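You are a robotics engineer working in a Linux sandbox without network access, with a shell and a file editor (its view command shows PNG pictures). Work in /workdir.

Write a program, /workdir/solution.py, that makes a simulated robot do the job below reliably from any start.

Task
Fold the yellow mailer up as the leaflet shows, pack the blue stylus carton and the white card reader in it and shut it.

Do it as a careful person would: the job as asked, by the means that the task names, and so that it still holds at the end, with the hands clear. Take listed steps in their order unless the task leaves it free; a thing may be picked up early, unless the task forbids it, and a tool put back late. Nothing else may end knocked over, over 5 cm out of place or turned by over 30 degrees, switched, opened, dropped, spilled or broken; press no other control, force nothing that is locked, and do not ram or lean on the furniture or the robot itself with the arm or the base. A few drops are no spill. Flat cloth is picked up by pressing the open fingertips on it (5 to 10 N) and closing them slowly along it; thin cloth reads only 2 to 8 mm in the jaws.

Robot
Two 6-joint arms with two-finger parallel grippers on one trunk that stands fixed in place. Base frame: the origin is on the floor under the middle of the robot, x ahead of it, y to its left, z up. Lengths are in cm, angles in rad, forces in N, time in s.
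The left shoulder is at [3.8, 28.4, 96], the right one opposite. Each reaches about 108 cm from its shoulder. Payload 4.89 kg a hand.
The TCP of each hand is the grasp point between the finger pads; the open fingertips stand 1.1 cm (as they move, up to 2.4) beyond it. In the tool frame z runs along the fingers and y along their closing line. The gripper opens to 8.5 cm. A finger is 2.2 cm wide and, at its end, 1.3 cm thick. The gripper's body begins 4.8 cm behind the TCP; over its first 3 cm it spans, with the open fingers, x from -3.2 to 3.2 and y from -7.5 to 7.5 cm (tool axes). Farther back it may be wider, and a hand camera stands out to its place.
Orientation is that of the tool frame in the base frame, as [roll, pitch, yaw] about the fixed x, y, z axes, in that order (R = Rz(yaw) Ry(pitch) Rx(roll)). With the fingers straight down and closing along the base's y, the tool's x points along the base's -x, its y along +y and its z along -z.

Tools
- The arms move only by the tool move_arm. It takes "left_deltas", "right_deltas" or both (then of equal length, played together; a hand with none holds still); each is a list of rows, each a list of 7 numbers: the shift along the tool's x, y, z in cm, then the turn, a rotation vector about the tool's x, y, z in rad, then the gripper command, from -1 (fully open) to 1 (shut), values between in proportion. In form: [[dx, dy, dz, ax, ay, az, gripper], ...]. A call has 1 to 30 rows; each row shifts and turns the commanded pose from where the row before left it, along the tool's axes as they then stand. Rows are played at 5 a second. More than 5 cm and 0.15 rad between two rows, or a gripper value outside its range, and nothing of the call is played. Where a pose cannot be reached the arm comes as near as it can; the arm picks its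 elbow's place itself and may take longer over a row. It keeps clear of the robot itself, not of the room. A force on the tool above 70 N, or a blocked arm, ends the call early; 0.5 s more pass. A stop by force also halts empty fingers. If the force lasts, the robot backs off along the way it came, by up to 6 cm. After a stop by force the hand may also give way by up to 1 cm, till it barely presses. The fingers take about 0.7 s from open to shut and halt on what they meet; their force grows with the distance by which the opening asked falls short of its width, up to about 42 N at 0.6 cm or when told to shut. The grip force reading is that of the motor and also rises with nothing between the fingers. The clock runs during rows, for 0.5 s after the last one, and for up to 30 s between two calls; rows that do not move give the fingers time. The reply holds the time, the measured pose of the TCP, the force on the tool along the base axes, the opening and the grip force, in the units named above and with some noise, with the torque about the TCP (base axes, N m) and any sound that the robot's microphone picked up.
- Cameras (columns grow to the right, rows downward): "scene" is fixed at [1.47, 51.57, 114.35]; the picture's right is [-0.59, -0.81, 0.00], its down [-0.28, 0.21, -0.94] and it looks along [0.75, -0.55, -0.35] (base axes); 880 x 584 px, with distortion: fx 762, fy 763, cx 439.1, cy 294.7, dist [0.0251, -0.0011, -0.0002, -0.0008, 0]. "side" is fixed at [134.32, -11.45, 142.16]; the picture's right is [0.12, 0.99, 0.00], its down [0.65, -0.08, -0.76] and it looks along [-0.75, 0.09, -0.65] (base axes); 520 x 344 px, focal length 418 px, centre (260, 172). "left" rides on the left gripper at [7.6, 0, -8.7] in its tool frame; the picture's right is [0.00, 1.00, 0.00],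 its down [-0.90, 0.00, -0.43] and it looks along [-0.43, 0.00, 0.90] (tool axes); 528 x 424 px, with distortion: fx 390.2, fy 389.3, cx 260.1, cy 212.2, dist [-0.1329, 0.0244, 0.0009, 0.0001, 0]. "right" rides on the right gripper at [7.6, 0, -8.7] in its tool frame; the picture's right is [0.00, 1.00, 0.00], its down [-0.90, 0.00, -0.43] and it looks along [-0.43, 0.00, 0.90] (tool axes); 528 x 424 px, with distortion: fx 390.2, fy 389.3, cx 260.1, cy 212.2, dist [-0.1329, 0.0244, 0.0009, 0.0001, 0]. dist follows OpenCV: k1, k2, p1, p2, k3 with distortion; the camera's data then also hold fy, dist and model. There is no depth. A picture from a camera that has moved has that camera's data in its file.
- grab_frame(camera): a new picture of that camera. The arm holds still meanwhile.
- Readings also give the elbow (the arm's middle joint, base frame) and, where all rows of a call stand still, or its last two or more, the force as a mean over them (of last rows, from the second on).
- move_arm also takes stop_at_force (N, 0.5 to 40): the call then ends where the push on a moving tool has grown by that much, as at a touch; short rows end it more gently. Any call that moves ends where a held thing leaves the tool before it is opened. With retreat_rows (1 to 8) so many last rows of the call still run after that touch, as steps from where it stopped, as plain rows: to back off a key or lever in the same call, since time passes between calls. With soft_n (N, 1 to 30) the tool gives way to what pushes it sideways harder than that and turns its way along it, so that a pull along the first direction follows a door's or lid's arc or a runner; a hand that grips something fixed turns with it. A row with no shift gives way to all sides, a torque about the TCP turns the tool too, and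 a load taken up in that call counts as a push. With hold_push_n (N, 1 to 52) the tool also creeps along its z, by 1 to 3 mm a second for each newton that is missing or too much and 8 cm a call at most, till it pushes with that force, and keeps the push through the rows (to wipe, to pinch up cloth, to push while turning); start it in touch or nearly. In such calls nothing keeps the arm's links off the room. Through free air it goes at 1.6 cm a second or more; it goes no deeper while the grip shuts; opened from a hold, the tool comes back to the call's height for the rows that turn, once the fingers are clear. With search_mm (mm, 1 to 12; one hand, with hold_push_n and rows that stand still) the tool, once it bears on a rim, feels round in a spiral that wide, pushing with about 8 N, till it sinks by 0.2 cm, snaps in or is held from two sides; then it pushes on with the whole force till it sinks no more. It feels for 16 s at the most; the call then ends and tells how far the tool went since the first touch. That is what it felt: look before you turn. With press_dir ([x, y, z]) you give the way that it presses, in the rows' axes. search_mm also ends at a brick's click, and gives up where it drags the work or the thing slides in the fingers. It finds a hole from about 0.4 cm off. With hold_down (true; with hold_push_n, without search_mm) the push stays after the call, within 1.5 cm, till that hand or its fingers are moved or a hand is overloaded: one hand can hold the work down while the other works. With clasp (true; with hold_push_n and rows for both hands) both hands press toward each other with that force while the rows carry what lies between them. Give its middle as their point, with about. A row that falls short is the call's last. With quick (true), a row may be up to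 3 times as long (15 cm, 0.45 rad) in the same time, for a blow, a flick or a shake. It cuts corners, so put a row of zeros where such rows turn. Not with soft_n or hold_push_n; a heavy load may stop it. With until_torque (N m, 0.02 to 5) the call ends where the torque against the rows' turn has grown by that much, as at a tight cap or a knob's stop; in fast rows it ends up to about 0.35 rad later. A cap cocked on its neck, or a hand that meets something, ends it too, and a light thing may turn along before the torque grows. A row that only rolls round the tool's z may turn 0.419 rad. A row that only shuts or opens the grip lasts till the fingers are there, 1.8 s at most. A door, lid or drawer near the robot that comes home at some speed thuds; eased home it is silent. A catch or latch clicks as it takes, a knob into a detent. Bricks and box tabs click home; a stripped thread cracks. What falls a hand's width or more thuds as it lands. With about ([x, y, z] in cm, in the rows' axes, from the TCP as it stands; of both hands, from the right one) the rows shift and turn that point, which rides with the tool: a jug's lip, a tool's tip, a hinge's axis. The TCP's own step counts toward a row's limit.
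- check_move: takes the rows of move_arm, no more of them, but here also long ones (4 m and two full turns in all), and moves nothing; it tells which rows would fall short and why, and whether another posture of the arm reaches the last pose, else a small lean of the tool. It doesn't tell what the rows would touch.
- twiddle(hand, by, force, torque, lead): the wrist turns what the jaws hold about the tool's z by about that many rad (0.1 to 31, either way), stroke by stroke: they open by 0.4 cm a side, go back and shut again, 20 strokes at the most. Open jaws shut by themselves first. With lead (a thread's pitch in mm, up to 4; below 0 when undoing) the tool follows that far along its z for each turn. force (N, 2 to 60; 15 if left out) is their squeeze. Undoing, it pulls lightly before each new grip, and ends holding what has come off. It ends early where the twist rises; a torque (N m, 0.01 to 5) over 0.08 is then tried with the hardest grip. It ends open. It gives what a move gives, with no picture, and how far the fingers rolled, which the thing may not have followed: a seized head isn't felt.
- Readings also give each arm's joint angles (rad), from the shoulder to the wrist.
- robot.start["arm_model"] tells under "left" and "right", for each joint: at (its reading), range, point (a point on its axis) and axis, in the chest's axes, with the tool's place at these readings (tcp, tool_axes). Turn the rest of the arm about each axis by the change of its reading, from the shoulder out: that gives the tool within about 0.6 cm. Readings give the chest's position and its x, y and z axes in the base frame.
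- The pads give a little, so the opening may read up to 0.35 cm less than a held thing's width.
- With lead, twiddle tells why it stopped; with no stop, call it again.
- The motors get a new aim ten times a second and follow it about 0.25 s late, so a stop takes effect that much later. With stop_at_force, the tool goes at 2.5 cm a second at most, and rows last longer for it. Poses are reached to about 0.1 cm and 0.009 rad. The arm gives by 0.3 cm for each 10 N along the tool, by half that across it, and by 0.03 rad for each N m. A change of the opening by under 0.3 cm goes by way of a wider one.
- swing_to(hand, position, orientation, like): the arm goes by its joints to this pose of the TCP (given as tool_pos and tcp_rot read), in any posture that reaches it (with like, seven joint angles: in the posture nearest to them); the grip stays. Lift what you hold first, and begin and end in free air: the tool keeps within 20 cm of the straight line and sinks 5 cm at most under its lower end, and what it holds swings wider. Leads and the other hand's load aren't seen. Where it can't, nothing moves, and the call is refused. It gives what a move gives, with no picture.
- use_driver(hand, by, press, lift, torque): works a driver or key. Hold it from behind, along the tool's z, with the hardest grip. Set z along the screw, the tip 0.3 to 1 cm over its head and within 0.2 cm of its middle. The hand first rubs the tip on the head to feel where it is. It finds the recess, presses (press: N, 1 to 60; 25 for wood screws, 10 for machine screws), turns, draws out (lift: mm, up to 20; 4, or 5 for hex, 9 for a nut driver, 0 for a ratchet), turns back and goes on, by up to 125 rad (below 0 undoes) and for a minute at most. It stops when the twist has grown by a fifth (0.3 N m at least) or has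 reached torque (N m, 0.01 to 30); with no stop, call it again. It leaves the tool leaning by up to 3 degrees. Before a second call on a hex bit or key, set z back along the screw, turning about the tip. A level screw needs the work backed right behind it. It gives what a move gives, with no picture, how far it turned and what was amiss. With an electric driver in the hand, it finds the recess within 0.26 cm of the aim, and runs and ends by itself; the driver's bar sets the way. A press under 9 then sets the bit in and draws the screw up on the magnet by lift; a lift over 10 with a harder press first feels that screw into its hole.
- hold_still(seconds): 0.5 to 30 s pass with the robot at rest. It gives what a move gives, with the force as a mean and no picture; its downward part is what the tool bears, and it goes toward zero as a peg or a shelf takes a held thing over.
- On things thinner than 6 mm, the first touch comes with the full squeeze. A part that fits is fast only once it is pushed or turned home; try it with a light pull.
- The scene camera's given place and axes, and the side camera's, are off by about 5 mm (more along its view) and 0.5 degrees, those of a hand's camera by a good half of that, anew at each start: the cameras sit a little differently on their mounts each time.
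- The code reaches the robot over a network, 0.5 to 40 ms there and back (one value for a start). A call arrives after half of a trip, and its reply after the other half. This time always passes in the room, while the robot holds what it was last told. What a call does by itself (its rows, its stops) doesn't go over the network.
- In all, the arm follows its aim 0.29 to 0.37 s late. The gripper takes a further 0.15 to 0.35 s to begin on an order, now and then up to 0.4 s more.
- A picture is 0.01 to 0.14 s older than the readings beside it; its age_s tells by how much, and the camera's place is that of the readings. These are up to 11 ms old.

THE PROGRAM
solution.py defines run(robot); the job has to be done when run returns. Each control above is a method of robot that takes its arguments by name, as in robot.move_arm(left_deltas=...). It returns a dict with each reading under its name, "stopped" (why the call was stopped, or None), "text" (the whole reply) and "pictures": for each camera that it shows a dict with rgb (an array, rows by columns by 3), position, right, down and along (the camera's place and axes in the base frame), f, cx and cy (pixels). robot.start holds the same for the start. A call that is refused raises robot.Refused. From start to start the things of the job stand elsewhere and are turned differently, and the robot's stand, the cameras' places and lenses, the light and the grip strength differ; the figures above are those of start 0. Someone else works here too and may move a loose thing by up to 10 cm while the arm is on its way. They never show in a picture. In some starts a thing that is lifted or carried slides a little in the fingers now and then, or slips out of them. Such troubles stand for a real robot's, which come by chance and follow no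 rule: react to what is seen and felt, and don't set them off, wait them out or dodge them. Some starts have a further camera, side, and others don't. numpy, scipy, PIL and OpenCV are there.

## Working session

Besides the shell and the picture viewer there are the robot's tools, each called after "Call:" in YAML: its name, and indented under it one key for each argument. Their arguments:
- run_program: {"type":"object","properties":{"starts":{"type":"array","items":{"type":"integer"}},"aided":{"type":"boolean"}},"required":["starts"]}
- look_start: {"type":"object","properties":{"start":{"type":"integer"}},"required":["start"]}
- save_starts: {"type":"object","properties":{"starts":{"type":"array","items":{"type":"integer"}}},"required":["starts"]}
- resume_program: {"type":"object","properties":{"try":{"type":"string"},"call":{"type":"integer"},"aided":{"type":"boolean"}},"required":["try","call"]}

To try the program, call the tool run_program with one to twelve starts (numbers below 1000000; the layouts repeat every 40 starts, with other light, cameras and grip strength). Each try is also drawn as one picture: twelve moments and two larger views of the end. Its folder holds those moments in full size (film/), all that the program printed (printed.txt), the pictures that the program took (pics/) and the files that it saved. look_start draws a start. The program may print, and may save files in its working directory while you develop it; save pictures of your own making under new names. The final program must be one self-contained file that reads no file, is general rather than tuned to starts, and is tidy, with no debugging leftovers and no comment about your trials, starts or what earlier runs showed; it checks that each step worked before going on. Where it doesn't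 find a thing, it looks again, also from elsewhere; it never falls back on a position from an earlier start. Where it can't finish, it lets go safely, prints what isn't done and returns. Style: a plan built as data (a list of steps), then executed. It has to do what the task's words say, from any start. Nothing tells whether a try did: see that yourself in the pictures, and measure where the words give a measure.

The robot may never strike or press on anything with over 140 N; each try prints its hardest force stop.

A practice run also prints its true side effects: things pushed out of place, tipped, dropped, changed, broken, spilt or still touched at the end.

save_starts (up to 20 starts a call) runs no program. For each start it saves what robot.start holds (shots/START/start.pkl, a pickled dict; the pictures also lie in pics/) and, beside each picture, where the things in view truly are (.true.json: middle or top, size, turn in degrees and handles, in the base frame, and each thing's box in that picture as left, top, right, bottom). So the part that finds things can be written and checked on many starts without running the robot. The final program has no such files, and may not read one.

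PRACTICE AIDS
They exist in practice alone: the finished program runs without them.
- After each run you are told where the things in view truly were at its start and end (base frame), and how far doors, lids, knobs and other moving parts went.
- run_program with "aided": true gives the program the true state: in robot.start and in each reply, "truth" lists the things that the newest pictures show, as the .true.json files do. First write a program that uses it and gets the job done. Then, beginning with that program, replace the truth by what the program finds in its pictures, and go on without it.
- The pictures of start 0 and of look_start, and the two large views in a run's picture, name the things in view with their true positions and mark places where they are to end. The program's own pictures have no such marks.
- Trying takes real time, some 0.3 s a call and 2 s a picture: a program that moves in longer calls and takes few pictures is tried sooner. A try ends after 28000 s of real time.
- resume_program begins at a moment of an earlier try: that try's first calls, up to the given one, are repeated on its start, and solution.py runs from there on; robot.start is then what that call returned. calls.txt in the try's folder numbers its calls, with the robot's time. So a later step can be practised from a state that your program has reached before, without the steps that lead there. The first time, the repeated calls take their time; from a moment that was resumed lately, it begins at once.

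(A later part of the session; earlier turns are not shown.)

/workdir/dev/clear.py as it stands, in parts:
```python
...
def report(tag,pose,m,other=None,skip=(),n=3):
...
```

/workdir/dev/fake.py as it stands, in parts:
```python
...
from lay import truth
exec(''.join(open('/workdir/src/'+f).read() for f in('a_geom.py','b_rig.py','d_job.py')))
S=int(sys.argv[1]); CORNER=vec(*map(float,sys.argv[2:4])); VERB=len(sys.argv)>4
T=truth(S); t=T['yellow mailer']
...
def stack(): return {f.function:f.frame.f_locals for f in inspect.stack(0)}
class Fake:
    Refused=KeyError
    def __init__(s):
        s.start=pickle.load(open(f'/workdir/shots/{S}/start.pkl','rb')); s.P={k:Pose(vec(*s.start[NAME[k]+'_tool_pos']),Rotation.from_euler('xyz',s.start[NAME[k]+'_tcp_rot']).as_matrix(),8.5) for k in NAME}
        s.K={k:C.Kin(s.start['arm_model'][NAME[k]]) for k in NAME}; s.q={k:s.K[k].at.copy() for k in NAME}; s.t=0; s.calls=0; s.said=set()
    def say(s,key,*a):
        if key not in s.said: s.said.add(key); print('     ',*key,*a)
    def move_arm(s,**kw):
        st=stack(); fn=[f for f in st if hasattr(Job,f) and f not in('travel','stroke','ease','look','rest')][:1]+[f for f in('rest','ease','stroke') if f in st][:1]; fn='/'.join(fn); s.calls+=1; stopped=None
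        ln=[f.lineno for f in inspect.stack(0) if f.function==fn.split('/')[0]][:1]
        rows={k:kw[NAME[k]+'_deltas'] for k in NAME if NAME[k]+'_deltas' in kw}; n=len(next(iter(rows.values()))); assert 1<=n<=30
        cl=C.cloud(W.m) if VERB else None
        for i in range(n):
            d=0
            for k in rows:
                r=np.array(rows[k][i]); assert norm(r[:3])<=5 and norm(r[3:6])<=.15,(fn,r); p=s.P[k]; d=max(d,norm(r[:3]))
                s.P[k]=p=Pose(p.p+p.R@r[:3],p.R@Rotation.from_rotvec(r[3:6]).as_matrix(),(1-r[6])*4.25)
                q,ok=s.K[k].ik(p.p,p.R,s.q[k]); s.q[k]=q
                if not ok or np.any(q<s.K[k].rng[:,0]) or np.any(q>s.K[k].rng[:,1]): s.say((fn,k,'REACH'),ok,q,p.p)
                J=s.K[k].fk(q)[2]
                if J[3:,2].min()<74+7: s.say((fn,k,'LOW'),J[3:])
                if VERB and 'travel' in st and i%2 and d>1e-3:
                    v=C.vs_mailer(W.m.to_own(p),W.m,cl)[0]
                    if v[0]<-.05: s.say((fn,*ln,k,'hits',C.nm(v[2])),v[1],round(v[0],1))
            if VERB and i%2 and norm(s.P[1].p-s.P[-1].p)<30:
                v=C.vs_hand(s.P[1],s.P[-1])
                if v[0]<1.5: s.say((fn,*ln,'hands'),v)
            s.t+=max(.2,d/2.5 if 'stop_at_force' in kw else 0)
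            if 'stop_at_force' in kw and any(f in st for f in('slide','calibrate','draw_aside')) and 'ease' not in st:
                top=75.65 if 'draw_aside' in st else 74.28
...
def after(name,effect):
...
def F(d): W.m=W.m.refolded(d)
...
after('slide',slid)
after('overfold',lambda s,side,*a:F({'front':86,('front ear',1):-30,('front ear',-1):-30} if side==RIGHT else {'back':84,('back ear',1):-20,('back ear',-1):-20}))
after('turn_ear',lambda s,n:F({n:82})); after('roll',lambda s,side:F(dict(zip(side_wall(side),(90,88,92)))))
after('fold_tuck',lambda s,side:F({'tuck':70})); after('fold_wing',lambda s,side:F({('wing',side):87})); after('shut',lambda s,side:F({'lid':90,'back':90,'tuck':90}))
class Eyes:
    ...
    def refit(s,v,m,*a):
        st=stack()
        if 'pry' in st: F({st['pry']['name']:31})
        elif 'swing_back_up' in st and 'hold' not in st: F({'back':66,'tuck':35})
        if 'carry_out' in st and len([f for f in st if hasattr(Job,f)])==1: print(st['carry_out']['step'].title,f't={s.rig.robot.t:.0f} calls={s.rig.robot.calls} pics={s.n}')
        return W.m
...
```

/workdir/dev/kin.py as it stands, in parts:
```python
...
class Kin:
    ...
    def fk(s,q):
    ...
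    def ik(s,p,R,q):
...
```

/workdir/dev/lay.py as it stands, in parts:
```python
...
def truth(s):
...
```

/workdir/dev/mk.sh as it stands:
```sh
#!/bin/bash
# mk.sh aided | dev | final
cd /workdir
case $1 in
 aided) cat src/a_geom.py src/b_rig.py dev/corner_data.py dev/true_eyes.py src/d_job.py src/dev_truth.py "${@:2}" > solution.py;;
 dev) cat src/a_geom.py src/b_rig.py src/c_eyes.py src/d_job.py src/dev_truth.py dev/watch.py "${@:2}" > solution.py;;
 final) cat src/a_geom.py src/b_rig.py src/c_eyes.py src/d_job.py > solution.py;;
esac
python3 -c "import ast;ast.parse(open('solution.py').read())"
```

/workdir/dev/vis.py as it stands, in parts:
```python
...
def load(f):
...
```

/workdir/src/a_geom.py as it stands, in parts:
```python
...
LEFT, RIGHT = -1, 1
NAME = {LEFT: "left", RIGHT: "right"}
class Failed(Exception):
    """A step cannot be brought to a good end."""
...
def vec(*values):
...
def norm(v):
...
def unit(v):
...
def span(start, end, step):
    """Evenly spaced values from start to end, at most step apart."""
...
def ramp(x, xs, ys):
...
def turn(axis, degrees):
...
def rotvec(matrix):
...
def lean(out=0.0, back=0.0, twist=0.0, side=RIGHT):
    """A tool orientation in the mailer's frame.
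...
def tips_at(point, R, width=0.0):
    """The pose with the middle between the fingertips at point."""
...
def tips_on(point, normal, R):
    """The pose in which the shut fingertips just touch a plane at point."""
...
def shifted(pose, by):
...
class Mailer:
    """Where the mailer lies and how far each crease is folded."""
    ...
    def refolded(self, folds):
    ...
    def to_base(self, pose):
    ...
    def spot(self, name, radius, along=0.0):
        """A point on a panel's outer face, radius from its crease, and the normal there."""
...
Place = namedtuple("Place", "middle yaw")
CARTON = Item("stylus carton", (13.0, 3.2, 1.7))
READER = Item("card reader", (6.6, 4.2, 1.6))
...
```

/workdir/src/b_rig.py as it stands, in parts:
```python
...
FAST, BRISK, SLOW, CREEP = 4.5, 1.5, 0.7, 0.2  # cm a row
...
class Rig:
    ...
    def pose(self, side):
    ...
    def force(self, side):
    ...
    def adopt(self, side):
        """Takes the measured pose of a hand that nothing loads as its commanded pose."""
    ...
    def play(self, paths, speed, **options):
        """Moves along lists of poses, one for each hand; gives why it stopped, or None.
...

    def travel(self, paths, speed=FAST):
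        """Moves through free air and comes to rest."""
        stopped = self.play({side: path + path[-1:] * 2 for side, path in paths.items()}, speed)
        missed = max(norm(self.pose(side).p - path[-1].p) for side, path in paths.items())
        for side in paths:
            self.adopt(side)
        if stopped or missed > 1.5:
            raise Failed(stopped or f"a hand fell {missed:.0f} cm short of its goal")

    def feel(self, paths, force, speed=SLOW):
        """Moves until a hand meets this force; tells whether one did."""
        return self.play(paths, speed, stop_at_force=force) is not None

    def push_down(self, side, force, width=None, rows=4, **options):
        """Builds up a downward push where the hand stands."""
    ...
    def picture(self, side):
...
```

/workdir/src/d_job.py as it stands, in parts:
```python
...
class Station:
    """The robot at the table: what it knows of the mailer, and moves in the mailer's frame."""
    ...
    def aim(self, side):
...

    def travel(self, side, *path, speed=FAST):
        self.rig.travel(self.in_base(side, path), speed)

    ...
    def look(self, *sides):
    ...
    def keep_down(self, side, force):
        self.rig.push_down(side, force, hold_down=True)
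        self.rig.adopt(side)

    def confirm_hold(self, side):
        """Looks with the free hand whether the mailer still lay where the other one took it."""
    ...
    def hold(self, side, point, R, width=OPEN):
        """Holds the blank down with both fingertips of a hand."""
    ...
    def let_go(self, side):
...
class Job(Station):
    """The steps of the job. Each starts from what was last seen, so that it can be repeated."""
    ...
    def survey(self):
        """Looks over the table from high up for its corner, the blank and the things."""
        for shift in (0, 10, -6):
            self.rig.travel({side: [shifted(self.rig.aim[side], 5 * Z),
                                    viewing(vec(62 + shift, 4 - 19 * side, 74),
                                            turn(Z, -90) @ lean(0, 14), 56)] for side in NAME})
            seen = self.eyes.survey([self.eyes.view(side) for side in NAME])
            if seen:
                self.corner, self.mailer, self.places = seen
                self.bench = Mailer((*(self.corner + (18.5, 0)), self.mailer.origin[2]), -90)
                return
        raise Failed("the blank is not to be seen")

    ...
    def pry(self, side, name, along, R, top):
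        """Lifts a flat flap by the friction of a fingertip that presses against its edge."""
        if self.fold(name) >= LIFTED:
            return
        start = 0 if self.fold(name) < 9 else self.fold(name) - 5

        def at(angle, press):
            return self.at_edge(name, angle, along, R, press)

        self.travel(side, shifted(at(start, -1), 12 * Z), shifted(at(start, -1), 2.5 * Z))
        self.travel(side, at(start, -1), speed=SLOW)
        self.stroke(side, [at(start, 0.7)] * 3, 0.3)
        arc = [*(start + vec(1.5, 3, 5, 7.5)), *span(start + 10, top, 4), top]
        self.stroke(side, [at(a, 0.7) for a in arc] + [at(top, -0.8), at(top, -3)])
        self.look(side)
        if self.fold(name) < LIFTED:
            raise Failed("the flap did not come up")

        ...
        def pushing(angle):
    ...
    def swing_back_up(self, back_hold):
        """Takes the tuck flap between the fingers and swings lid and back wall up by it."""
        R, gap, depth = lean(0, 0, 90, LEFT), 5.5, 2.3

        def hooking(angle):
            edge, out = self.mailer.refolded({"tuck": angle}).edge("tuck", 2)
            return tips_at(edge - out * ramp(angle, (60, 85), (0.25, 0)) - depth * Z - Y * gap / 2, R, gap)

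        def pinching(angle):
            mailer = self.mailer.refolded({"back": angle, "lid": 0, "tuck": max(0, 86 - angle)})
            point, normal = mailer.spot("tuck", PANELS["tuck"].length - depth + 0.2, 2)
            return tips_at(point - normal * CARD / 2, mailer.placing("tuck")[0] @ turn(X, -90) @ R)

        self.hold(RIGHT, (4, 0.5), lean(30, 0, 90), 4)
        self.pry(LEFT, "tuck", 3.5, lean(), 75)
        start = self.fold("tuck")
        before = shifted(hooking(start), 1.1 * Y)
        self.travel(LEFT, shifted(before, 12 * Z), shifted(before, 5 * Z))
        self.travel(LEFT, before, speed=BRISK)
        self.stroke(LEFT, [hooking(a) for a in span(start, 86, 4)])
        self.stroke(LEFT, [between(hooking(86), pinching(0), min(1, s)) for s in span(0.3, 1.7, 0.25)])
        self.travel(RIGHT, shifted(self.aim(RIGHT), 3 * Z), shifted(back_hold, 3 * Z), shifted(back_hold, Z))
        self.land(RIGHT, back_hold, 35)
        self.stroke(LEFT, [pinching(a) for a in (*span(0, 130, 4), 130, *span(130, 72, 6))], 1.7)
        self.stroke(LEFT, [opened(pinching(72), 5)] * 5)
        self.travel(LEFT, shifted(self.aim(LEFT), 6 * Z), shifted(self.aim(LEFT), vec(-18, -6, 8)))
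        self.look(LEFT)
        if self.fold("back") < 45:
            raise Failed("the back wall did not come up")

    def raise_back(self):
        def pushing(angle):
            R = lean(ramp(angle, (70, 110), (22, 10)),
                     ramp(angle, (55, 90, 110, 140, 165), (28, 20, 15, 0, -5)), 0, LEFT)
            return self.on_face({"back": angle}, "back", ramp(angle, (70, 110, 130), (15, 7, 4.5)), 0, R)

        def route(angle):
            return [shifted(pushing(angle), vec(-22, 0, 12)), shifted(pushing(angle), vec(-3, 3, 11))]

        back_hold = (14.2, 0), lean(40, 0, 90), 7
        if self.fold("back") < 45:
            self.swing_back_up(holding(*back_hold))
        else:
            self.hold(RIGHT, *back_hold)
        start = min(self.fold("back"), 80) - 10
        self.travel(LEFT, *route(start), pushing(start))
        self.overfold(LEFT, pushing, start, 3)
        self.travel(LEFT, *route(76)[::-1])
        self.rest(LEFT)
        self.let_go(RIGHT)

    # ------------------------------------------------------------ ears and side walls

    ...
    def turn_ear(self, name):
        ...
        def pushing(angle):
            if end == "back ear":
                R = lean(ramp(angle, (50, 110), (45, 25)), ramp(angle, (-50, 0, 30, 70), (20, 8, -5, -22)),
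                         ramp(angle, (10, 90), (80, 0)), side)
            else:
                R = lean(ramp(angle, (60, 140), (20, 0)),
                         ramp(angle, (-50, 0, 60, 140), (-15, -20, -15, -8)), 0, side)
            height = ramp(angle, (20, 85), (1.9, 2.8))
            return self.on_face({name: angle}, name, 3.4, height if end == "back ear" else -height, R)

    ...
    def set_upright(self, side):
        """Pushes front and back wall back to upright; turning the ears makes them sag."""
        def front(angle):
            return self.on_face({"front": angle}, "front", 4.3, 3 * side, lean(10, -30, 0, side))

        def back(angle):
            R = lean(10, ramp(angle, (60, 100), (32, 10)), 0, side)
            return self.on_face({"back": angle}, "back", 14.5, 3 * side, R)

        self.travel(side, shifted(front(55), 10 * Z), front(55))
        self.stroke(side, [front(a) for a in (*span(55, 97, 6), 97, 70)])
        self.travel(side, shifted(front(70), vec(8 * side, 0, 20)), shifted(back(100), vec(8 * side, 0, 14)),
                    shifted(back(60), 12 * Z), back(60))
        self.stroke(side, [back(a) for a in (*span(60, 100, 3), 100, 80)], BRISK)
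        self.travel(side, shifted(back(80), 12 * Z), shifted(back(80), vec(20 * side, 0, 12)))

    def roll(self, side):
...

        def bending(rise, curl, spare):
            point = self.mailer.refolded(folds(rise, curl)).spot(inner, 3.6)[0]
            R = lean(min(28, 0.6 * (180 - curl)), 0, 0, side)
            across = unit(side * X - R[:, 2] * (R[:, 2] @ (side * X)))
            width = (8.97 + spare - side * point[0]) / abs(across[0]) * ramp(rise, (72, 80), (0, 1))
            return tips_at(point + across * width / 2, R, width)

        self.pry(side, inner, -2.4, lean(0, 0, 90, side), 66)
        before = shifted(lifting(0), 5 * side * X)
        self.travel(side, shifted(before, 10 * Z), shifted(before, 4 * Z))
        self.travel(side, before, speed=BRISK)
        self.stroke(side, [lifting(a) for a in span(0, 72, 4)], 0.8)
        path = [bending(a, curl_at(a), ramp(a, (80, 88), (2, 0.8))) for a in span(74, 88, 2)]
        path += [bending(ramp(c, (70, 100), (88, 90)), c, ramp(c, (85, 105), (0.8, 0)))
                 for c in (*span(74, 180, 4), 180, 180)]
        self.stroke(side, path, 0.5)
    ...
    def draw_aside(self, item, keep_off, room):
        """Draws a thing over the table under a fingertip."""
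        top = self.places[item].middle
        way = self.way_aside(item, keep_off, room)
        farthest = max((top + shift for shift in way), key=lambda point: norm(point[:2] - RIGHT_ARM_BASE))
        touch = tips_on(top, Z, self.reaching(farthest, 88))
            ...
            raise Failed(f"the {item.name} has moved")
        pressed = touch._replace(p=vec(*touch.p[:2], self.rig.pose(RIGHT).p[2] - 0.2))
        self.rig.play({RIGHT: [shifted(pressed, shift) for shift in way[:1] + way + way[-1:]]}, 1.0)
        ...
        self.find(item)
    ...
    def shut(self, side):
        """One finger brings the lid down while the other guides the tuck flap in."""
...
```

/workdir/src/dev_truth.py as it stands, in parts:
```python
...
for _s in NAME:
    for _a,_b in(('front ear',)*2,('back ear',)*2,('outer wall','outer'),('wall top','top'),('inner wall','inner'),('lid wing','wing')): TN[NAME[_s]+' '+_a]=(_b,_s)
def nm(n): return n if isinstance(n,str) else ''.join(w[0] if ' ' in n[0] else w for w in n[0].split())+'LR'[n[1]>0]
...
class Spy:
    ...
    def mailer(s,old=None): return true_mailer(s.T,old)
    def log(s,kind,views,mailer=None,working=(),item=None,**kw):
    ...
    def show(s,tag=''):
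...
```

View /workdir/pics/m0.png

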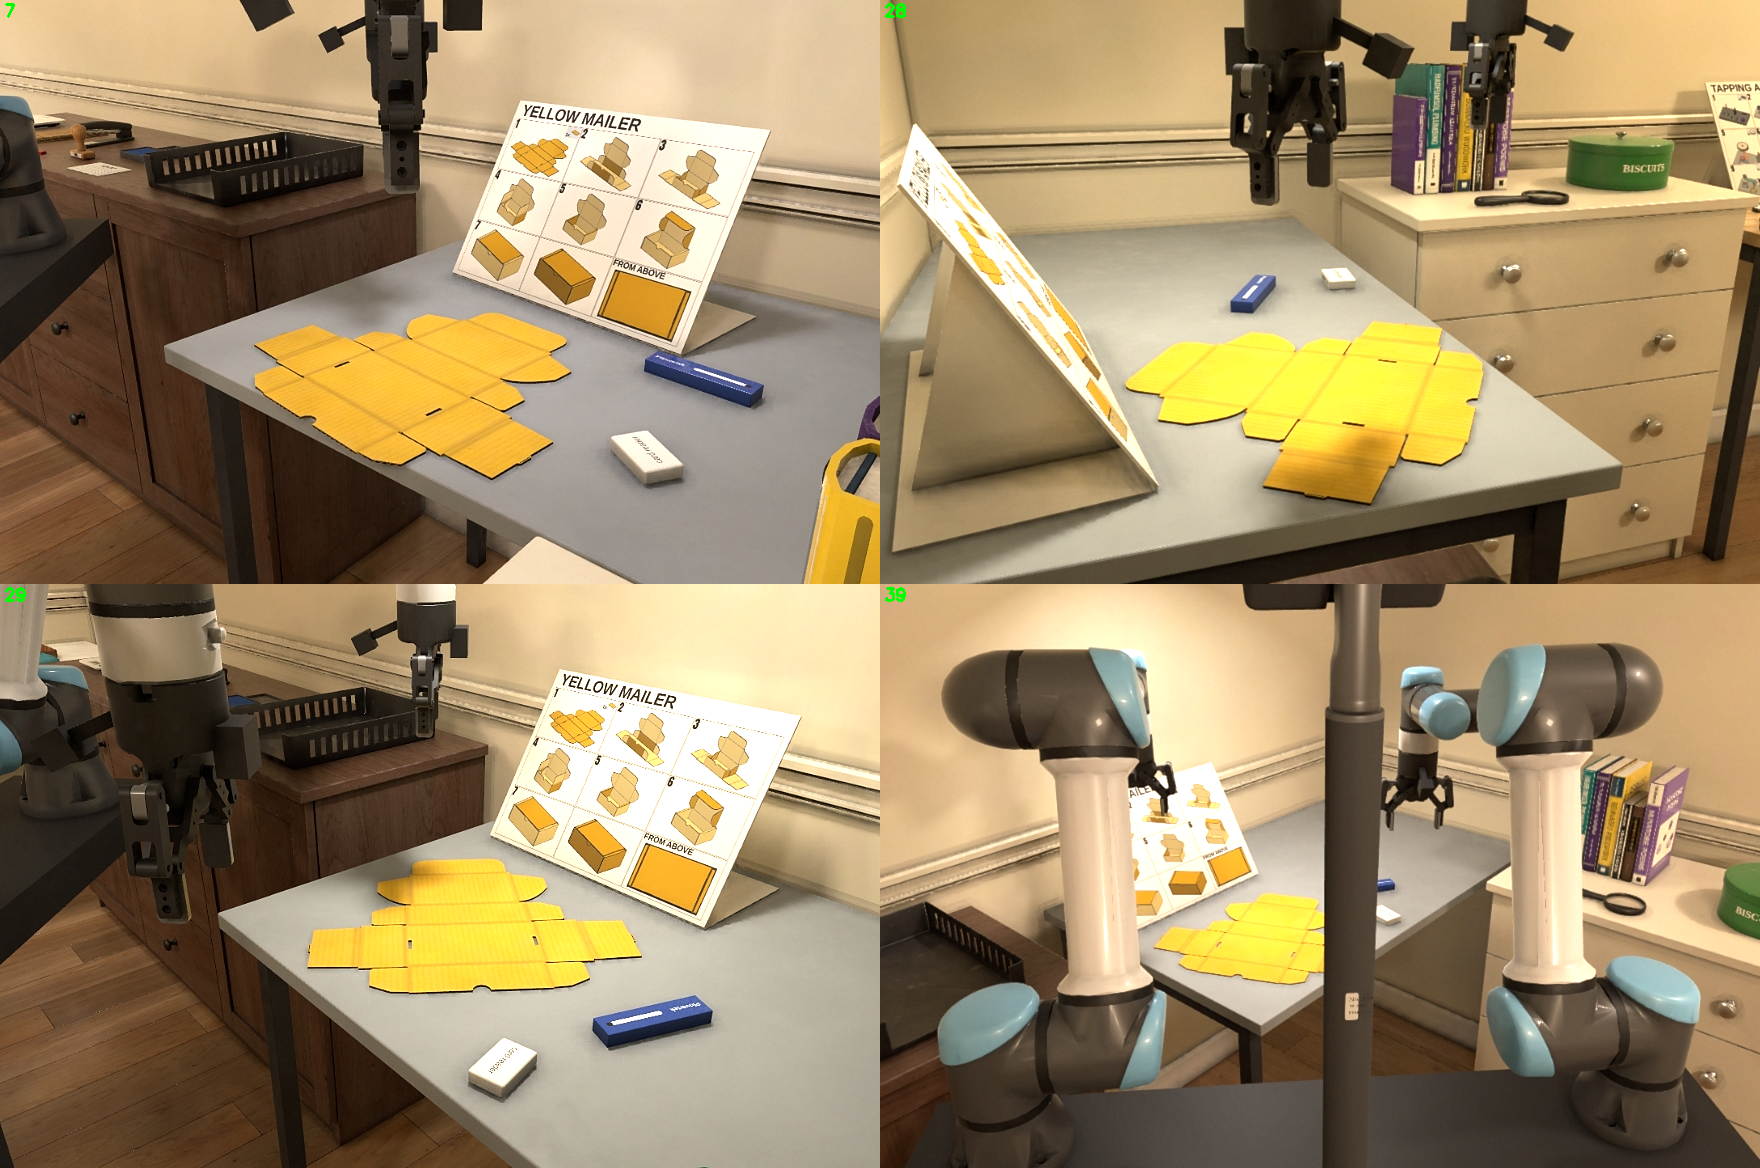

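```bash
cd /workdir && cat > /tmp/a.py <<'E'
import sys,pickle; sys.path[:0]=['/workdir/src','/workdir/dev']
from lay import *
np.set_printoptions(precision=1,suppress=True,linewidth=170)
def ray(c,px):
    d=cv2.undistortPoints(np.array([[px]],float),np.array([[c['f'],0,c['cx']],[0,c.get('fy',c['f']),c['cy']],[0,0,1]]),np.array(c.get('dist',[0]*5),float))[0,0]
    return c['right']*d[0]+c['down']*d[1]+c['along']
def at(c,px,z): d=ray(c,px); return c['position']+d*(z-c['position'][2])/d[2]
def over(c,px,p): d=ray(c,px); return c['position']+d*norm(p[:2]-c['position'][:2])/norm(d[:2])
c=load('shots/29/pics/000_scene.png'); k=at(c,(219,328),74); print('29 corner',k, 'left far',at(c,(492,240),74),'right edge',at(c,(590,580),74))
f=at(c,(338,558),0); t=over(c,(325,218),f); print('sideboard',f,t,t-k); H=t[2]
for s,kc,sb,sf,trb,trt,tfb in((29,(219,328),(325,218),(487,161),(283,185),(283,151),(437,150)),(7,(165,346),(235,226),(415,185),(213,208),(213,173),(362,176))):
    c=load(f'shots/{s}/pics/000_scene.png'); k=at(c,kc,74); k[2]=0; b=at(c,trb,H)
    print(s,'corner',k,'sb near',at(c,sb,H)-k,'far',at(c,sf,H)-k,'tray near',over(c,trt,b)-k,'far',at(c,tfb,H)-k)
c=load('shots/7/pics/000_scene.png'); print('7 left far',at(c,(462,240),74),'right',at(c,(520,535),74))
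c=load('shots/28/pics/000_scene.png'); k=at(c,(741,465),74);print('28 corner',k,at(c,(410,216),74),at(c,(100,560),74)); k[2]=0
print('chest',at(c,(533,212),82.5)-k,at(c,(455,180),82.5)-k,at(c,(879,195),82.5)-k,'books',at(c,(540,194),82.5)-k,over(c,(540,66),at(c,(540,194),82.5)),at(c,(625,189),82.5)-k)
c=load('shots/39/pics/000_scene.png'); k=at(c,(378,444),74);print('39 corner',k); k[2]=0; print(at(c,(187,396),H)-k,at(c,(142,373),H+7)-k)
E
python3 /tmp/a.py
```

```text
29 corner [39.8 15.9 74. ] left far [77.2 52.  74. ] right edge [ 87.2 -26.2  74. ]
sideboard [45.9 48.2 -0. ] [48.  48.7 78.5] [ 8.2 32.8  4.5]
29 corner [39.8 15.9  0. ] sb near [ 8.2 32.8 78.5] far [35.5 70.4 78.5] tray near [-3.3 50.5 85.2] far [24.1 78.2 78.5]
7 corner [36.7 11.7  0. ] sb near [ 2.6 39.8 78.5] far [35.4 68.8 78.5] tray near [-2.8 52.7 85.1] far [24.  78.5 78.5]
7 left far [79.4 54.8 74. ] right [ 75.4 -28.8  74. ]
28 corner [38.  10.1 74. ] [114.6 -66.8  74. ] [77. 45. 74.]
chest [ 40.4 -54.6  82.5] [ 66.1 -77.3  82.5] [-10.7 -97.5  82.5] books [ 45.1 -70.5  82.5] [ 83.9 -60.1 105.3] [ 32.3 -82.9  82.5]
39 corner [35.  10.2 74. ]
[11.5 34.4 78.5] [ 8.5 40.5 85.5]
```

```bash
cd /workdir && cat >> /tmp/a.py <<'E'
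print()
K={7:(165,346),29:(219,328),39:(378,444)}; C={s:load(f'shots/{s}/pics/000_scene.png') for s in K}
def tri(P):
    A=np.zeros((3,3));b=np.zeros(3);L=[]
    for s,px in P.items():
        k=at(C[s],K[s],74); k[2]=0; d=unit(ray(C[s],px)); o=C[s]['position']-k; M=np.eye(3)-np.outer(d,d); A+=M;b+=M@o;L.append((M,o))
    x=np.linalg.solve(A,b); return x,[round(norm(M@(x-o)),1) for M,o in L]
print(tri({7:(235,226),29:(325,218),39:(187,396)})); print(tri({7:(213,173),29:(283,151),39:(142,373)})); print(tri({7:(362,145),29:(437,118),39:(50,320)}))
E
python3 /tmp/a.py | tail -3
```

```text
(array([ 6.5, 32.6, 80.1]), [2.5, 2.4, 1.3])
(array([ 0.6, 37.6, 89. ]), [0.8, 0.2, 1.0])
(array([25. , 61.1, 88.8]), [0.5, 1.0, 0.5])
```

```bash
cd /workdir && cat >> dev/clear.py <<'E'

def arm_points(k,q):
    p,R,P,A=k.fk(q); W=P[4]+A[4]*(A[4]@(P[5]-P[4])); n=unit(P[4]-P[3]); a=unit(W-P[4]); z=R[:,2]
    segs=[(P[2],P[3],4.6),(P[3]-4.5*n,P[3]+4*n,4.6),(P[3],P[4],4.2),(P[4]-5.5*a,W,4.3),(W-5.5*z,p-9*z,4.3),(p-9*z+R[:,1]*5.5,p-9*z-R[:,1]*5.5,2.2),(p-9*z,p-9.6*z+R[:,0]*8,2.2)]
    return np.vstack([np.c_[np.linspace(a,b,9),np.full(9,r)] for a,b,r in segs])
def room_gaps(Q,corner):
    P=Q[:,:3]-(*corner,0); r=Q[:,3]; s=.7071; out={}
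    def box(*d): d=np.array(d); return float((np.linalg.norm(np.maximum(d,0),axis=0)+np.minimum(d.max(0),0)-r).min())
    a,b=(P[:,0]+P[:,1])*s,(P[:,1]-P[:,0])*s
    out['tray']=box(38.2*s-a,37*s-b,P[:,2]-89); out['sideb']=box(35*s-a,28*s-b,P[:,2]-82.5)
    out['chest']=box(b+88*s,a+10*s,P[:,2]-83); out['books']=box(b+108*s,a+20*s,P[:,2]-106)
    k=slice(0,45); PP,rr=P,r; 
    d=np.array([-a,b,P[:,2]-74])[:,k]; out['table']=float((np.linalg.norm(np.maximum(d,0),axis=0)+np.minimum(d.max(0),0)-r[k]).min())
    g=[]
    for c,yaw in(((58.5,13.5),-54),((57,16),-37),((58,21),-45)):
        L=(P-(*c,74))@turn(Z,yaw); g.append(box(np.abs(L[:,0])-21,L[:,2]-26.5,(L[:,2]*19.3-(L[:,1]+9.65)*26.5)/32.8))
    out['leaflet']=min(g)
    return out
E
python3 - <<'E'
s=open('/workdir/dev/fake.py').read()
s=s.replace('''                J=s.K[k].fk(q)[2]
                if J[3:,2].min()<74+7: s.say((fn,k,'LOW'),J[3:])
''','''                for what,g in (C.room_gaps(C.arm_points(s.K[k],q),CORNER)|{'stretch':(q[2]-.1)*12}).items():
                    key=(fn.split('/')[0],*ln,NAME[k],what)
                    if g<4: GAPS[key]=min(g,GAPS.get(key,9))
''').replace("class Fake:","GAPS={}\nclass Fake:").replace("'back':66,'tuck':35","'back':57,'tuck':16").replace("('back ear',1):-20,('back ear',-1):-20","('back ear',1):-10,('back ear',-1):-10")
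s=s.replace("after('turn_ear',lambda s,n:F({n:82}))","after('set_upright',lambda s,n:F({'front':87,'back':85})); after('turn_ear',lambda s,n:F({n:82,n[0].split()[0]:73}))")
s+="\nprint('; '.join(f'{\" \".join(map(str,k))} {v:.1f}' for k,v in GAPS.items()))\n"
s=s.replace("exec(''.join(open('/workdir/src/'+f).read() for f in('a_geom.py','b_rig.py','d_job.py')))","for f in('a_geom.py','b_rig.py','d_job.py'): exec(compile(open('/workdir/src/'+f).read(),f,'exec'))")
open('/workdir/dev/fake.py','w').write(s)
E
for a in "7 36.7 11.7" "38 42 8"; do echo == $a; python3 dev/fake.py $a | grep -v "^\(turn\|roll\|raise\|fold\|take\|pack\)" | cut -c1-900; done
```

```text
== 7 36.7 11.7
   slid [57.29  6.94 74.  ] -51.0
   slid [55.29 11.19 74.  ] -86.1
lay the blank square t=31 calls=11 pics=8
    stylus carton [84.8 -5.8 75.7]
shut the lid t=651 calls=242 pics=67
The mailer is folded, packed and shut.
== 38 42 8
    card reader [96.1  0.1 75.6]
   slid [61.01  7.53 74.  ] -85.0
   slid [60.55  7.95 74.  ] -89.5
lay the blank square t=49 calls=19 pics=12
      raise_back -1 REACH False [ 0.09  1.28 -0.04  0.77  1.16 -0.  ] [81.16 12.   96.93]
      overfold/stroke -1 REACH True [ 0.13  1.68 -0.61  0.61  1.14  0.03] [78.18  8.98 85.93]
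      raise_back/rest -1 REACH True [-0.14  1.62 -1.04  0.12  1.29 -0.2 ] [ 70.97  30.86 101.24]
      hold -1 REACH True [ 0.05  1.79 -2.   -0.05  1.43 -0.76] [ 52.18  22.91 103.23]
      land/ease -1 REACH True [ 0.2   2.38 -2.02  0.53  1.61  0.2 ] [59.46 18.44 79.82]
      land/stroke -1 REACH True [ 0.2   2.47 -2.03  0.61  1.61  0.2 ] [59.46 18.44 75.97]
      keep_down -1 REACH True [ 0.2   2.49 -2.03  0.63  1.61  0.2 ] [59.46 18.44 75.27]
      let_go -1 REACH True [ 0.2   2.46 -2.03  0.6   1.61  0.2 ] [59.46 18.44 76.6 ]
      rest -1 REACH True [ 0.2   2.29 -2.    0.46  1.61  0.2 ] [59.46 18.44 83.6 ]
      turn_ear -1 REACH True [ 0.01  1.78 -2.04 -0.11  1.37 -0.81] [ 50.65  23.32 102.97]
      turn_ear/stroke -1 REACH True [ 0.29  2.36 -2.01  0.49  1.61  0.3 ] [56.66 13.74 79.9 ]
      turn_ears/rest -1 REACH True [-0.28  2.42 -2.28  0.37  0.83 -0.53] [59.65 26.59 87.93]
      set_upright -1 REACH True [ 0.04  1.78 -2.05 -0.07  1.39 -0.78] [ 50.94  22.14 103.45]
      set_upright/stroke -1 REACH True [ 0.37  2.71 -2.35  0.9   1.6   0.37] [50.58 11.27 78.87]
      roll_first_side/rest -1 REACH True [-0.1   1.6  -1.07  0.15  1.43 -0.12] [ 70.08  31.45 102.36]
      pry -1 REACH True [-0.    1.8  -1.99 -0.09  1.42 -1.07] [ 52.4   25.1  102.09]
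      pry/stroke -1 REACH True [-0.04  2.43 -2.07  0.36  1.57 -1.6 ] [57.95 30.55 76.35]
      pry/rest -1 REACH True [ 0.01  2.13 -1.97  0.16  1.57 -1.55] [57.97 27.93 87.93]
      roll -1 REACH True [-0.06  1.8  -2.04 -0.11  1.31 -1.1 ] [ 52.11  24.99 102.44]
      roll/stroke -1 REACH True [-0.31  2.48 -2.11  0.17  0.99 -1.94] [57.95 30.87 76.91]
      lock/stroke -1 REACH True [ 0.21  2.3  -1.85  0.45  1.57  0.22] [60.47 16.44 78.71]
      lock -1 REACH True [ 0.29  2.74 -2.17  1.24  1.76  0.23] [61.51 16.46 77.7 ]
      roll_second_side -1 REACH True [ 0.05  1.78 -2.   -0.06  1.43 -0.76] [ 51.71  22.62 103.32]
      roll_second_side/ease -1 REACH True [ 0.25  2.3  -2.03  0.44  1.61  0.25] [57.39 16.43 83.11]
      roll_second_side/stroke -1 REACH True [ 0.24  2.39 -2.03  0.53  1.61  0.25] [58.05 16.43 79.32]
    stylus carton [ 88.4 -14.2  75.7]
    card reader [ 88.1 -13.9  75.6]
      fold_tuck -1 REACH True [ 0.01  1.75 -1.9  -0.03  1.39 -1.06] [ 54.62  23.72 104.66]
      fold_tuck/stroke -1 REACH True [ 0.22  1.87 -1.42  0.49  1.4  -1.34] [69.26  9.95 95.2 ]
      fold_wing -1 REACH True [-0.06  1.87 -1.65  0.21  1.27 -1.62] [66.03 24.96 98.48]
      fold_wing/stroke -1 REACH True [-0.14  2.23 -1.74  0.36  0.79 -1.75] [69.35 20.05 86.3 ]
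      fold_tuck_and_wing/rest -1 REACH True [-0.27  2.14 -1.81 -0.03  0.79 -1.94] [63.91 26.21 90.86]
      steady -1 REACH True [-0.    1.8  -1.99 -0.07  1.37 -1.07] [ 52.8   23.71 102.33]
      unsteady -1 REACH True [ 0.06  2.28 -1.95  0.35  1.27 -1.5 ] [60.16 18.2  82.34]
shut the lid t=676 calls=255 pics=72
The mailer is folded, packed and shut.
pry 199 left stretch -26.0; pry 200 left stretch -26.1; raise_back 281 left stretch -8.5; overfold 211 left stretch -20.8; overfold 211 left sideb 0.4; overfold 212 left sideb 3.7; overfold 212 left stretch -23.1; overfold 213 left stretch -23.1; overfold 213 left sideb 0.4; raise_back 283 left sideb 3.0; raise_back 283 left stretch -13.6; raise_back 283 left tray 0.9; raise_back 284 left tray 0.0; raise_back 284 left stretch -24.9; raise_back 284 left sideb 2.3; hold 79 left tray 3.2; hold 79 left sideb -2.3; hold 79 left stretch -25.4; land 61 left sideb -2.5; land 61 left stretch -25.6; land 62 left sideb -2.2; land 62 left stretch -25.6; keep_down 66 left sideb -2.0; keep_down 66 left stretch -25.6; let_go 85 left sideb 2.3; let_go 85 left stretch -25.6; rest 52 left sideb -6.4; rest 52 left stretch -25.8; rest 52 left tray -1.9; turn_ear 306 left tray -7.1; turn_ear 306 left sideb -
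```

```bash
cd /workdir && sed -i "s/^print('; '.join/print('GAPS','; '.join/; s/q,ok=s.K\[k\].ik(p.p,p.R,s.q\[k\]); s.q\[k\]=q/q,ok=s.K[k].ik(p.p,p.R,s.q[k]); s.q[k]=q if ok and q[2]>.05 else s.q[k]/; s/{'stretch':(q\[2\]-.1)\*12}/{'stretch':81.7-norm(np.subtract(*s.K[k].fk(q)[2][[3,1]])-unit(s.K[k].fk(q)[3][1])*(np.subtract(*s.K[k].fk(q)[2][[3,1]])@s.K[k].fk(q)[3][1]))}/" dev/fake.py; for a in "7 36.7 11.7" "38 42 8" "34 35 17"; do echo == $a; python3 dev/fake.py $a | grep "GAPS\|REACH" | cut -c1-1200; done
```

```text
== 7 36.7 11.7
GAPS turn_ear 306 left leaflet 2.0; turn_ear 307 left leaflet 3.0; turn_ear 307 left tray -0.3; turn_ear 308 left tray -0.4; turn_ear 309 left tray 2.2; roll 360 left sideb 2.9; roll 361 left sideb 2.6; roll 362 left sideb 3.1; draw_aside 468 right stretch 2.9; draw_aside 469 right stretch 2.9; draw_aside 472 right stretch 2.9
== 38 42 8
      raise_back -1 REACH False [ 0.09  1.28 -0.04  0.77  1.16 -0.  ] [81.16 12.   96.93]
      set_upright -1 REACH False [ 0.16  1.23 -0.06  0.64  1.32  0.09] [ 75.29  11.48 100.01]
GAPS draw_aside 472 right stretch 3.7; draw_aside 473 right stretch 2.8; pry 199 left stretch 0.2; pry 200 left stretch 1.6; pry 201 left stretch 2.0; pry 203 left stretch 3.3; pry 204 left stretch 3.8; raise_back 281 left stretch 0.0; overfold 211 left stretch 3.8; turn_ear 307 left tray -0.5; turn_ear 306 left leaflet 1.3; turn_ear 307 left leaflet 2.8; turn_ear 308 left tray -0.7; turn_ear 309 left tray 1.8; set_upright 330 left stretch 0.0; set_upright 332 left stretch 3.3; roll 360 left sideb 3.8; roll 361 left sideb 3.6; find 419 right stretch 1.5; draw_aside 468 right stretch 3.1; pick_up 501 right stretch 3.8; draw_aside 469 right stretch 3.7
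== 34 35 17
GAPS turn_ear 306 left leaflet 1.4; turn_ear 307 left leaflet 2.8; turn_ear 307 left tray 1.7; turn_ear 308 left tray 1.6; roll 360 left sideb 3.8; roll 361 left sideb 3.5; find 419 right stretch 1.7; draw_aside 468 right stretch 3.2
```

```bash
cd /workdir && cat > /tmp/a.py <<'E'
import sys,pickle; sys.path[:0]=['/workdir/src','/workdir/dev']
from clear import *
side=-1; name=('back ear',side)
def test(tag,out,back,tw,corner=(41,8)):
  print(tag)
  for bk in (73,):
    m=Mailer((corner[0]+19.5,corner[1]+.5,74),-90,{'back':bk,'front':75,'tuck':18,name:-10,('front ear',side):82,('front ear',1):82,('back ear',1):80})
    k=KIN[side]; q=k.at.copy(); other=tips_at((10.5,-.8,.5),lean(0,-10),8.5)
    for a in(-30,-10,10,30,50,70,90,120,160):
        R = lean(ramp(a,*out), ramp(a,*back),ramp(a,*tw), side); mm=m.refolded({name:max(a,-10)})
        P=tips_on(*m.refolded({name:a}).spot(name,3.4,ramp(a,(20,85),(1.9,2.8))),R); B=m.to_base(P)
        p0,R0=k.fk(q)[:2]; w=rotvec(B.R@R0.T)
        for f in(.25,.5,.75,1): q,ok=k.ik(p0+(B.p-p0)*f,Rotation.from_rotvec(w*f).as_matrix()@R0,q)
        g=room_gaps(arm_points(k,q),corner)
        report(f'  {a:4d} tray {g["tray"]:.1f} leaf {g["leaflet"]:.1f} |',P,mm,other,skip=(name,))
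test('now',((50,110),(45,25)),((-50,0,30,70),(20,8,-5,-22)),((10,90),(80,0)))
test('b',((-10,30,70,110),(40,36,24,18)),((-50,0,30,70),(12,4,-8,-22)),((10,90),(80,0)))
E
python3 /tmp/a.py
```

```text
now
   -30 tray 8.9 leaf 2.1 | pad+/table -0.0 ; knuckle-/back earL 0.8 ; knuckle-/wingL 2.4 || pad-/outer+ 15.7
   -10 tray 6.6 leaf 2.6 | pad+/table 0.4 ; link-/back earL 1.0 ; pad_b-/outerL 1.7 || pad-/outer+ 16.0
    10 tray 4.2 leaf 4.1 | pad+/table 0.8 ; pad-/outerL 0.9 ; link-/back earL 1.3 || pad-/outer+ 15.9
    30 tray 2.2 leaf 6.5 | pad+/outerL 1.0 ; pad+/table 1.3 ; link-/back earL 1.6 || pad-/outer+ 15.4
    50 tray 0.4 leaf 9.8 | pad+/outerL 1.6 ; pad+/table 1.9 ; link-/back earL 2.1 || outer-/outer+ 13.8
    70 tray -0.5 leaf 13.6 | pad+/outerL 2.2 ; link-/back earL 2.4 ; pad+/table 2.5 || outer-/outer+ 11.4
    90 tray 1.2 leaf 16.2 | link-/front earL 2.0 ; pad-/back 2.6 ; link-/back earL 2.7 || outer-/outer+ 9.2
   120 tray 3.0 leaf 17.4 | link+/front earL 1.5 ; pad+/back 2.3 ; pad+/base 2.8 || outer-/outer+ 6.4
   160 tray 4.0 leaf 16.6 | pad+/back 1.0 ; pad_b-/lid 2.2 ; link+/front earL 2.3 || outer-/outer+ 4.4
b
   -30 tray 8.4 leaf 3.6 | pad+/table 0.1 ; knuckle-/back earL 0.5 ; box/wingL 1.0 || pad_b-/outer+ 15.6
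   -10 tray 6.7 leaf 4.0 | pad+/table 0.5 ; link-/back earL 0.9 ; box/wingL 1.0 || pad-/outer+ 15.9
    10 tray 5.2 leaf 5.7 | pad+/table 0.9 ; pad-/outerL 1.0 ; link-/back earL 1.1 || pad-/outer+ 15.8
    30 tray 3.4 leaf 7.9 | pad+/outerL 1.2 ; link-/back earL 1.3 ; pad+/table 1.4 || outer-/outer+ 14.4
    50 tray 3.2 leaf 11.4 | link-/back earL 1.7 ; pad+/outerL 1.8 ; pad+/table 2.1 || outer-/outer+ 11.7
    70 tray 2.5 leaf 15.2 | link-/back earL 2.0 ; knuckle-/front earL 2.3 ; pad+/outerL 2.4 || outer-/outer+ 9.4
    90 tray 3.6 leaf 17.5 | link-/front earL 1.9 ; link-/back earL 2.5 ; pad-/back 2.6 || outer-/outer+ 7.8
   120 tray 5.2 leaf 18.3 | link+/front earL 1.5 ; pad+/back 2.4 ; link-/back earL 2.8 || outer-/outer+ 5.5
   160 tray 6.5 leaf 17.7 | pad+/back 1.1 ; pad_b-/lid 2.3 ; link+/front earL 2.5 || outer-/outer+ 3.4
```

```bash
cd /workdir && sed -i '/^test(/d; s/for bk in (73,)/for bk in (70,85)/; s/for a in(-30,-10,10,30,50,70,90,120,160)/for a in(-30,10,30,50,70,90,160)/' /tmp/a.py && cat >> /tmp/a.py <<'E'
test('c',((-10,30,70,110),(40,31,17,17)),((-50,0,30,70),(12,3,-9,-21)),((10,90),(80,0)))
E
python3 /tmp/a.py
```

```text
c
   -30 tray 8.2 leaf 3.5 | pad+/table -0.1 ; box/wingL 0.3 ; knuckle-/back earL 0.4 || pad_b-/outer+ 15.6
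    10 tray 5.6 leaf 6.0 | pad+/table 0.9 ; pad-/outerL 1.0 ; link-/back earL 1.0 || pad_b-/outer+ 15.8
    30 tray 4.4 leaf 8.5 | link-/back earL 1.2 ; pad+/outerL 1.3 ; pad+/table 1.5 || outer-/outer+ 13.7
    50 tray 4.6 leaf 11.9 | link-/back earL 1.5 ; pad+/outerL 2.0 ; pad+/table 2.3 || outer-/outer+ 11.0
    70 tray 4.6 leaf 15.7 | link-/back earL 1.8 ; knuckle-/front earL 2.3 ; pad-/back 2.6 || outer-/outer+ 8.6
    90 tray 5.3 leaf 17.7 | link-/front earL 2.2 ; link-/back earL 2.4 ; pad-/back 2.6 || outer-/outer+ 7.4
   160 tray 7.4 leaf 17.7 | pad+/back 1.1 ; pad_b-/lid 2.3 ; link+/back earL 2.6 || outer-/outer+ 3.4
   -30 tray 8.7 leaf 4.2 | pad+/table 0.9 ; knuckle-/back earL 0.9 ; palm/wingL 1.6 || pad-/outer+ 15.3
    10 tray 5.7 leaf 6.7 | box/wingL 0.7 ; pad-/outerL 1.1 ; link-/back earL 1.2 || pad-/outer+ 15.5
    30 tray 4.3 leaf 9.2 | box/wingL 0.7 ; pad+/outerL 1.3 ; link-/back earL 1.4 || outer-/outer+ 13.6
    50 tray 4.2 leaf 12.5 | box/wingL 1.0 ; link-/back earL 1.7 ; pad+/outerL 1.7 || outer-/outer+ 10.9
    70 tray 3.9 leaf 16.2 | knuckle-/front earL 1.5 ; link-/back earL 1.9 ; box/wingL 2.1 || outer-/outer+ 8.5
    90 tray 4.3 leaf 18.2 | link-/front earL 1.1 ; link-/back earL 2.2 ; pad+/outerL 2.4 || outer-/outer+ 7.4
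   160 tray 6.6 leaf 18.2 | pad+/back 1.1 ; box/wingL 1.3 ; box/lid 1.5 || outer-/outer+ 3.4
```

```bash
cd /workdir && python3 - <<'E'
s=open('src/d_job.py').read()
def rep(a,b,n=1):
    global s
    assert s.count(a)>=1,a
    s=s.replace(a,b)
rep('''lean(ramp(angle, (50, 110), (45, 25)), ramp(angle, (-50, 0, 30, 70), (20, 8, -5, -22)),
                         ramp(angle, (10, 90), (80, 0)), side)''','''lean(ramp(angle, (-10, 30, 70), (42, 31, 17)), ramp(angle, (-50, 0, 30, 70), (12, 3, -9, -21)),
                         ramp(angle, (10, 90), (80, 0)), side)''')
rep('''        self.rig.adopt(side)
        self.travel(side, shifted(self.aim(side), 4 * Z), speed=BRISK)
''','''        """Takes the weight off a hand that presses down."""
        self.stroke(side, [shifted(self.aim(side), 4.5 * Z)] * 3, BRISK)
        self.rig.adopt(side)
''')
rep('''        self.travel(RIGHT, shifted(self.aim(RIGHT), 3 * Z), shifted(back_hold, 3 * Z), shifted(back_hold, Z))
''','''        self.let_go(RIGHT)
        self.travel(RIGHT, shifted(back_hold, 3 * Z), shifted(back_hold, 1.5 * Z))
''')
rep('''        self.rig.adopt(side)
        self.travel(side, shifted(self.aim(side), vec(side, 0, 3)), shifted(self.aim(side), vec(6 * side, 0, 8)),
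                    speed=BRISK)''','''        self.let_go(side)
        self.travel(side, shifted(self.aim(side), vec(6 * side, 0, 5)))''')
rep("self.corner + (18.5, 0)","self.corner + (19.5, 0.5)")
rep('''self.hold(RIGHT, (4, 0.5), lean(30, 0, 90), 4)
        self.pry(LEFT, "tuck", 3.5, lean(), 75)''','''self.hold(RIGHT, (0.5, 0.5), lean(30, 0, 90), 4)
        self.pry(LEFT, "tuck", 0, lean(), 75)''')
rep("self.travel(side, shifted(at(start, -1), 12 * Z), shifted(at(start, -1), 2.5 * Z))","self.travel(side, shifted(at(start, -1), 9 * Z), shifted(at(start, -1), 2.5 * Z))")
rep('''[at(a, 0.7) for a in arc] + [at(top, -0.8), at(top, -3)])''','''[at(a, ramp(a - start, (0, 10), (0.7, 0.95))) for a in arc]
                    + [at(top, -0.8), at(top, -3)])''')
rep("lean(0, 0, 90, side), 66)","lean(0, 0, 90, side), 70)")
rep('''        def route(angle):
            return [shifted(pushing(angle), vec(-22, 0, 12)), shifted(pushing(angle), vec(-3, 3, 11))]

        back_hold = (14.2, 0), lean(40, 0, 90), 7''','''        back_hold = (14.2, 1), lean(40, 0, 90), 6''')
rep("self.travel(LEFT, *route(start), pushing(start))","self.travel(LEFT, shifted(pushing(start), vec(-21, 0, 5)), shifted(pushing(start), -14 * X), pushing(start))")
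rep("self.travel(LEFT, *route(76)[::-1])","self.travel(LEFT, shifted(pushing(72), 0.5 * Y), shifted(pushing(72), vec(-20, 0.5, 3)))")
rep('''        self.travel(side, shifted(front(70), vec(8 * side, 0, 20)), shifted(back(100), vec(8 * side, 0, 14)),
                    shifted(back(60), 12 * Z), back(60))''','''        self.travel(side, shifted(front(70), vec(4 * side, 0, 9)), shifted(back(90), vec(20 * side, 0, 3)),
                    shifted(back(60), 16 * side * X), back(60))''')
rep("self.stroke(side, [back(a) for a in (*span(60, 100, 3), 100, 80)], BRISK)","self.stroke(side, [back(a) for a in (*span(60, 100, 3), 100, 74)], BRISK)")
rep("self.travel(side, shifted(back(80), 12 * Z), shifted(back(80), vec(20 * side, 0, 12)))","self.travel(side, shifted(back(74), vec(19 * side, 0, 3)))")
rep("self.rig.pose(RIGHT).p[2] - 0.2))","self.rig.pose(RIGHT).p[2] - 0.4))")
open('src/d_job.py','w').write(s)
s=open('src/b_rig.py').read()
old=s[s.index("    def travel("):s.index("    def feel(")]
s=s.replace(old,'''    def travel(self, paths, speed=FAST):
        """Moves through free air and comes to rest at the end of the paths."""
        for _ in range(2):
            stopped = self.play({side: path + path[-1:] * 2 for side, path in paths.items()}, speed)
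            if stopped:
                raise Failed(stopped)
            for side in paths:
                self.adopt(side)
            if all(norm(self.aim[side].p - path[-1].p) < 0.6 for side, path in paths.items()):
                return
            paths = {side: path[-1:] for side, path in paths.items()}
        raise Failed("a hand cannot get to its goal")

''')
open('src/b_rig.py','w').write(s)
E
cat > dev/corner_data.py <<'E'
CORNERS=[((67.2,19.0),(39.5,15.4)),((64.1,-1.9),(36.7,11.7)),((67.2,7.2),(37,13.3)),((75.1,10.2),(39.8,15.9)),((67.5,3.9),(42,8.5)),((73.3,-.1),(39,9.2)),((63.9,6.0),(41,12.5))]
E
python3 dev/fake.py 38 42 8.5 v | cut -c1-700
cat > dev/res.py <<'E'

def resumed(robot,bench,trace=0):
    spy=Spy(robot); job=Job(spy); spy.grab_frame(camera='scene')
    for k in NAME: job.rig.picture(k)
    job.mailer=spy.mailer(); job.bench=Mailer((*bench,74),-90); job.corner=vec(*bench)-(19.5,.5); job.eyes.calibrated=True
    job.places={i:Place(vec(*spy.T[n]['centre'][:2],spy.T[n]['foot_top_z'][1]),spy.T[n]['yaw']) for i,n in((CARTON,'blue stylus carton'),(READER,'white card reader')) if n in spy.T}
    spy.show('resumed'); spy.grab_frame(camera='scene')
    if trace:
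        plain=Station.stroke
        def stroke(s,side,path,speed=SLOW):
            for i in range(0,len(path),trace):
                plain(s,side,path[i:i+trace],speed)
                if len(path)>trace: spy.grab_frame(camera='scene')
                spy.show(f' s{i} F'+' '.join(str(np.round(s.mailer.R.T@s.rig.force(k))) for k in NAME)+f' w{s.rig.pose(side).width:.1f}')
        Station.stroke=stroke
    return job,spy
E
cat > dev/r.py <<'E'
def run(robot):
    job,spy=resumed(robot,(54.3,12.5),4)
    job.shut(RIGHT); job.look(LEFT,RIGHT)
E
dev/mk.sh aided dev/res.py dev/r.py; sed -n '327,333p' runs/035_start7/calls.txt
```

```text
    card reader [96.1  0.1 75.6]
   slid [61.91  8.43 74.  ] -85.0
   slid [61.54  8.94 74.  ] -89.5
lay the blank square t=48 calls=19 pics=12
take its measure t=83 calls=31 pics=22
      pry/stroke 204 hands (np.float64(1.436354015337756), 'box', 'cam')
raise the front wall t=135 calls=52 pics=26
raise the back wall t=239 calls=89 pics=31
turn the right ears in t=284 calls=106 pics=34
turn the left ears in t=329 calls=123 pics=37
roll the left wall over its ears t=410 calls=151 pics=42
roll the right wall over its ears t=473 calls=174 pics=46
    stylus carton [ 88.4 -14.2  75.7]
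      put_in 525 1 hits lid outer- -0.5
      put_in 525 1 hits tuck outer- -0.5
pack the stylus carton t=522 calls=195 pics=55
    card reader [ 88.1 -13.9  75.6]
pack the card reader t=562 calls=212 pics=63
      fold_wing 589 -1 hits wingL link+ -0.5
fold the tuck flap and the left wing t=609 calls=230 pics=66
      fold_wing 589 1 hits wingR link- -0.5
fold the right wing t=642 calls=245 pics=69
shut the lid t=675 calls=258 pics=72
The mailer is folded, packed and shut.
GAPS draw_aside 472 right stretch 3.7; draw_aside 473 right stretch 2.8; pry 200 left stretch 1.6; pry 201 left stretch 2.5; pry 202 left stretch 2.9; raise_back 281 left leaflet 1.7; raise_back 281 left stretch 3.1; overfold 213 left stretch 3.1; turn_ear 307 left tray 3.3; turn_ear 306 left leaflet 2.8; turn_ear 307 left leaflet 3.3; set_upright 330 left stretch 2.6; set_upright 332 left stretch 2.6; roll 361 left sideb 3.9; find 419 right stretch 1.5; draw_aside 468 right stretch 3.1; pick_up 501 right stretch 3.8; draw_aside 469 right stretch 3.7
327 735.3 s move_arm
328 738.0 s move_arm
329 740.2 s move_arm
330 740.2 s grab_frame
331 740.2 s grab_frame
332 742.7 s move_arm
333 743.7 s move_arm
```

```bash
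cd /workdir && sed -i 's/shifted(pushing(start), vec(-21, 0, 5))/shifted(pushing(start), vec(-18, -3, 6))/; s/shifted(pushing(72), vec(-20, 0.5, 3))/shifted(pushing(72), vec(-18, 0.5, 3))/' src/d_job.py && dev/mk.sh aided dev/res.py dev/r.py
```

```text
(no output)
```

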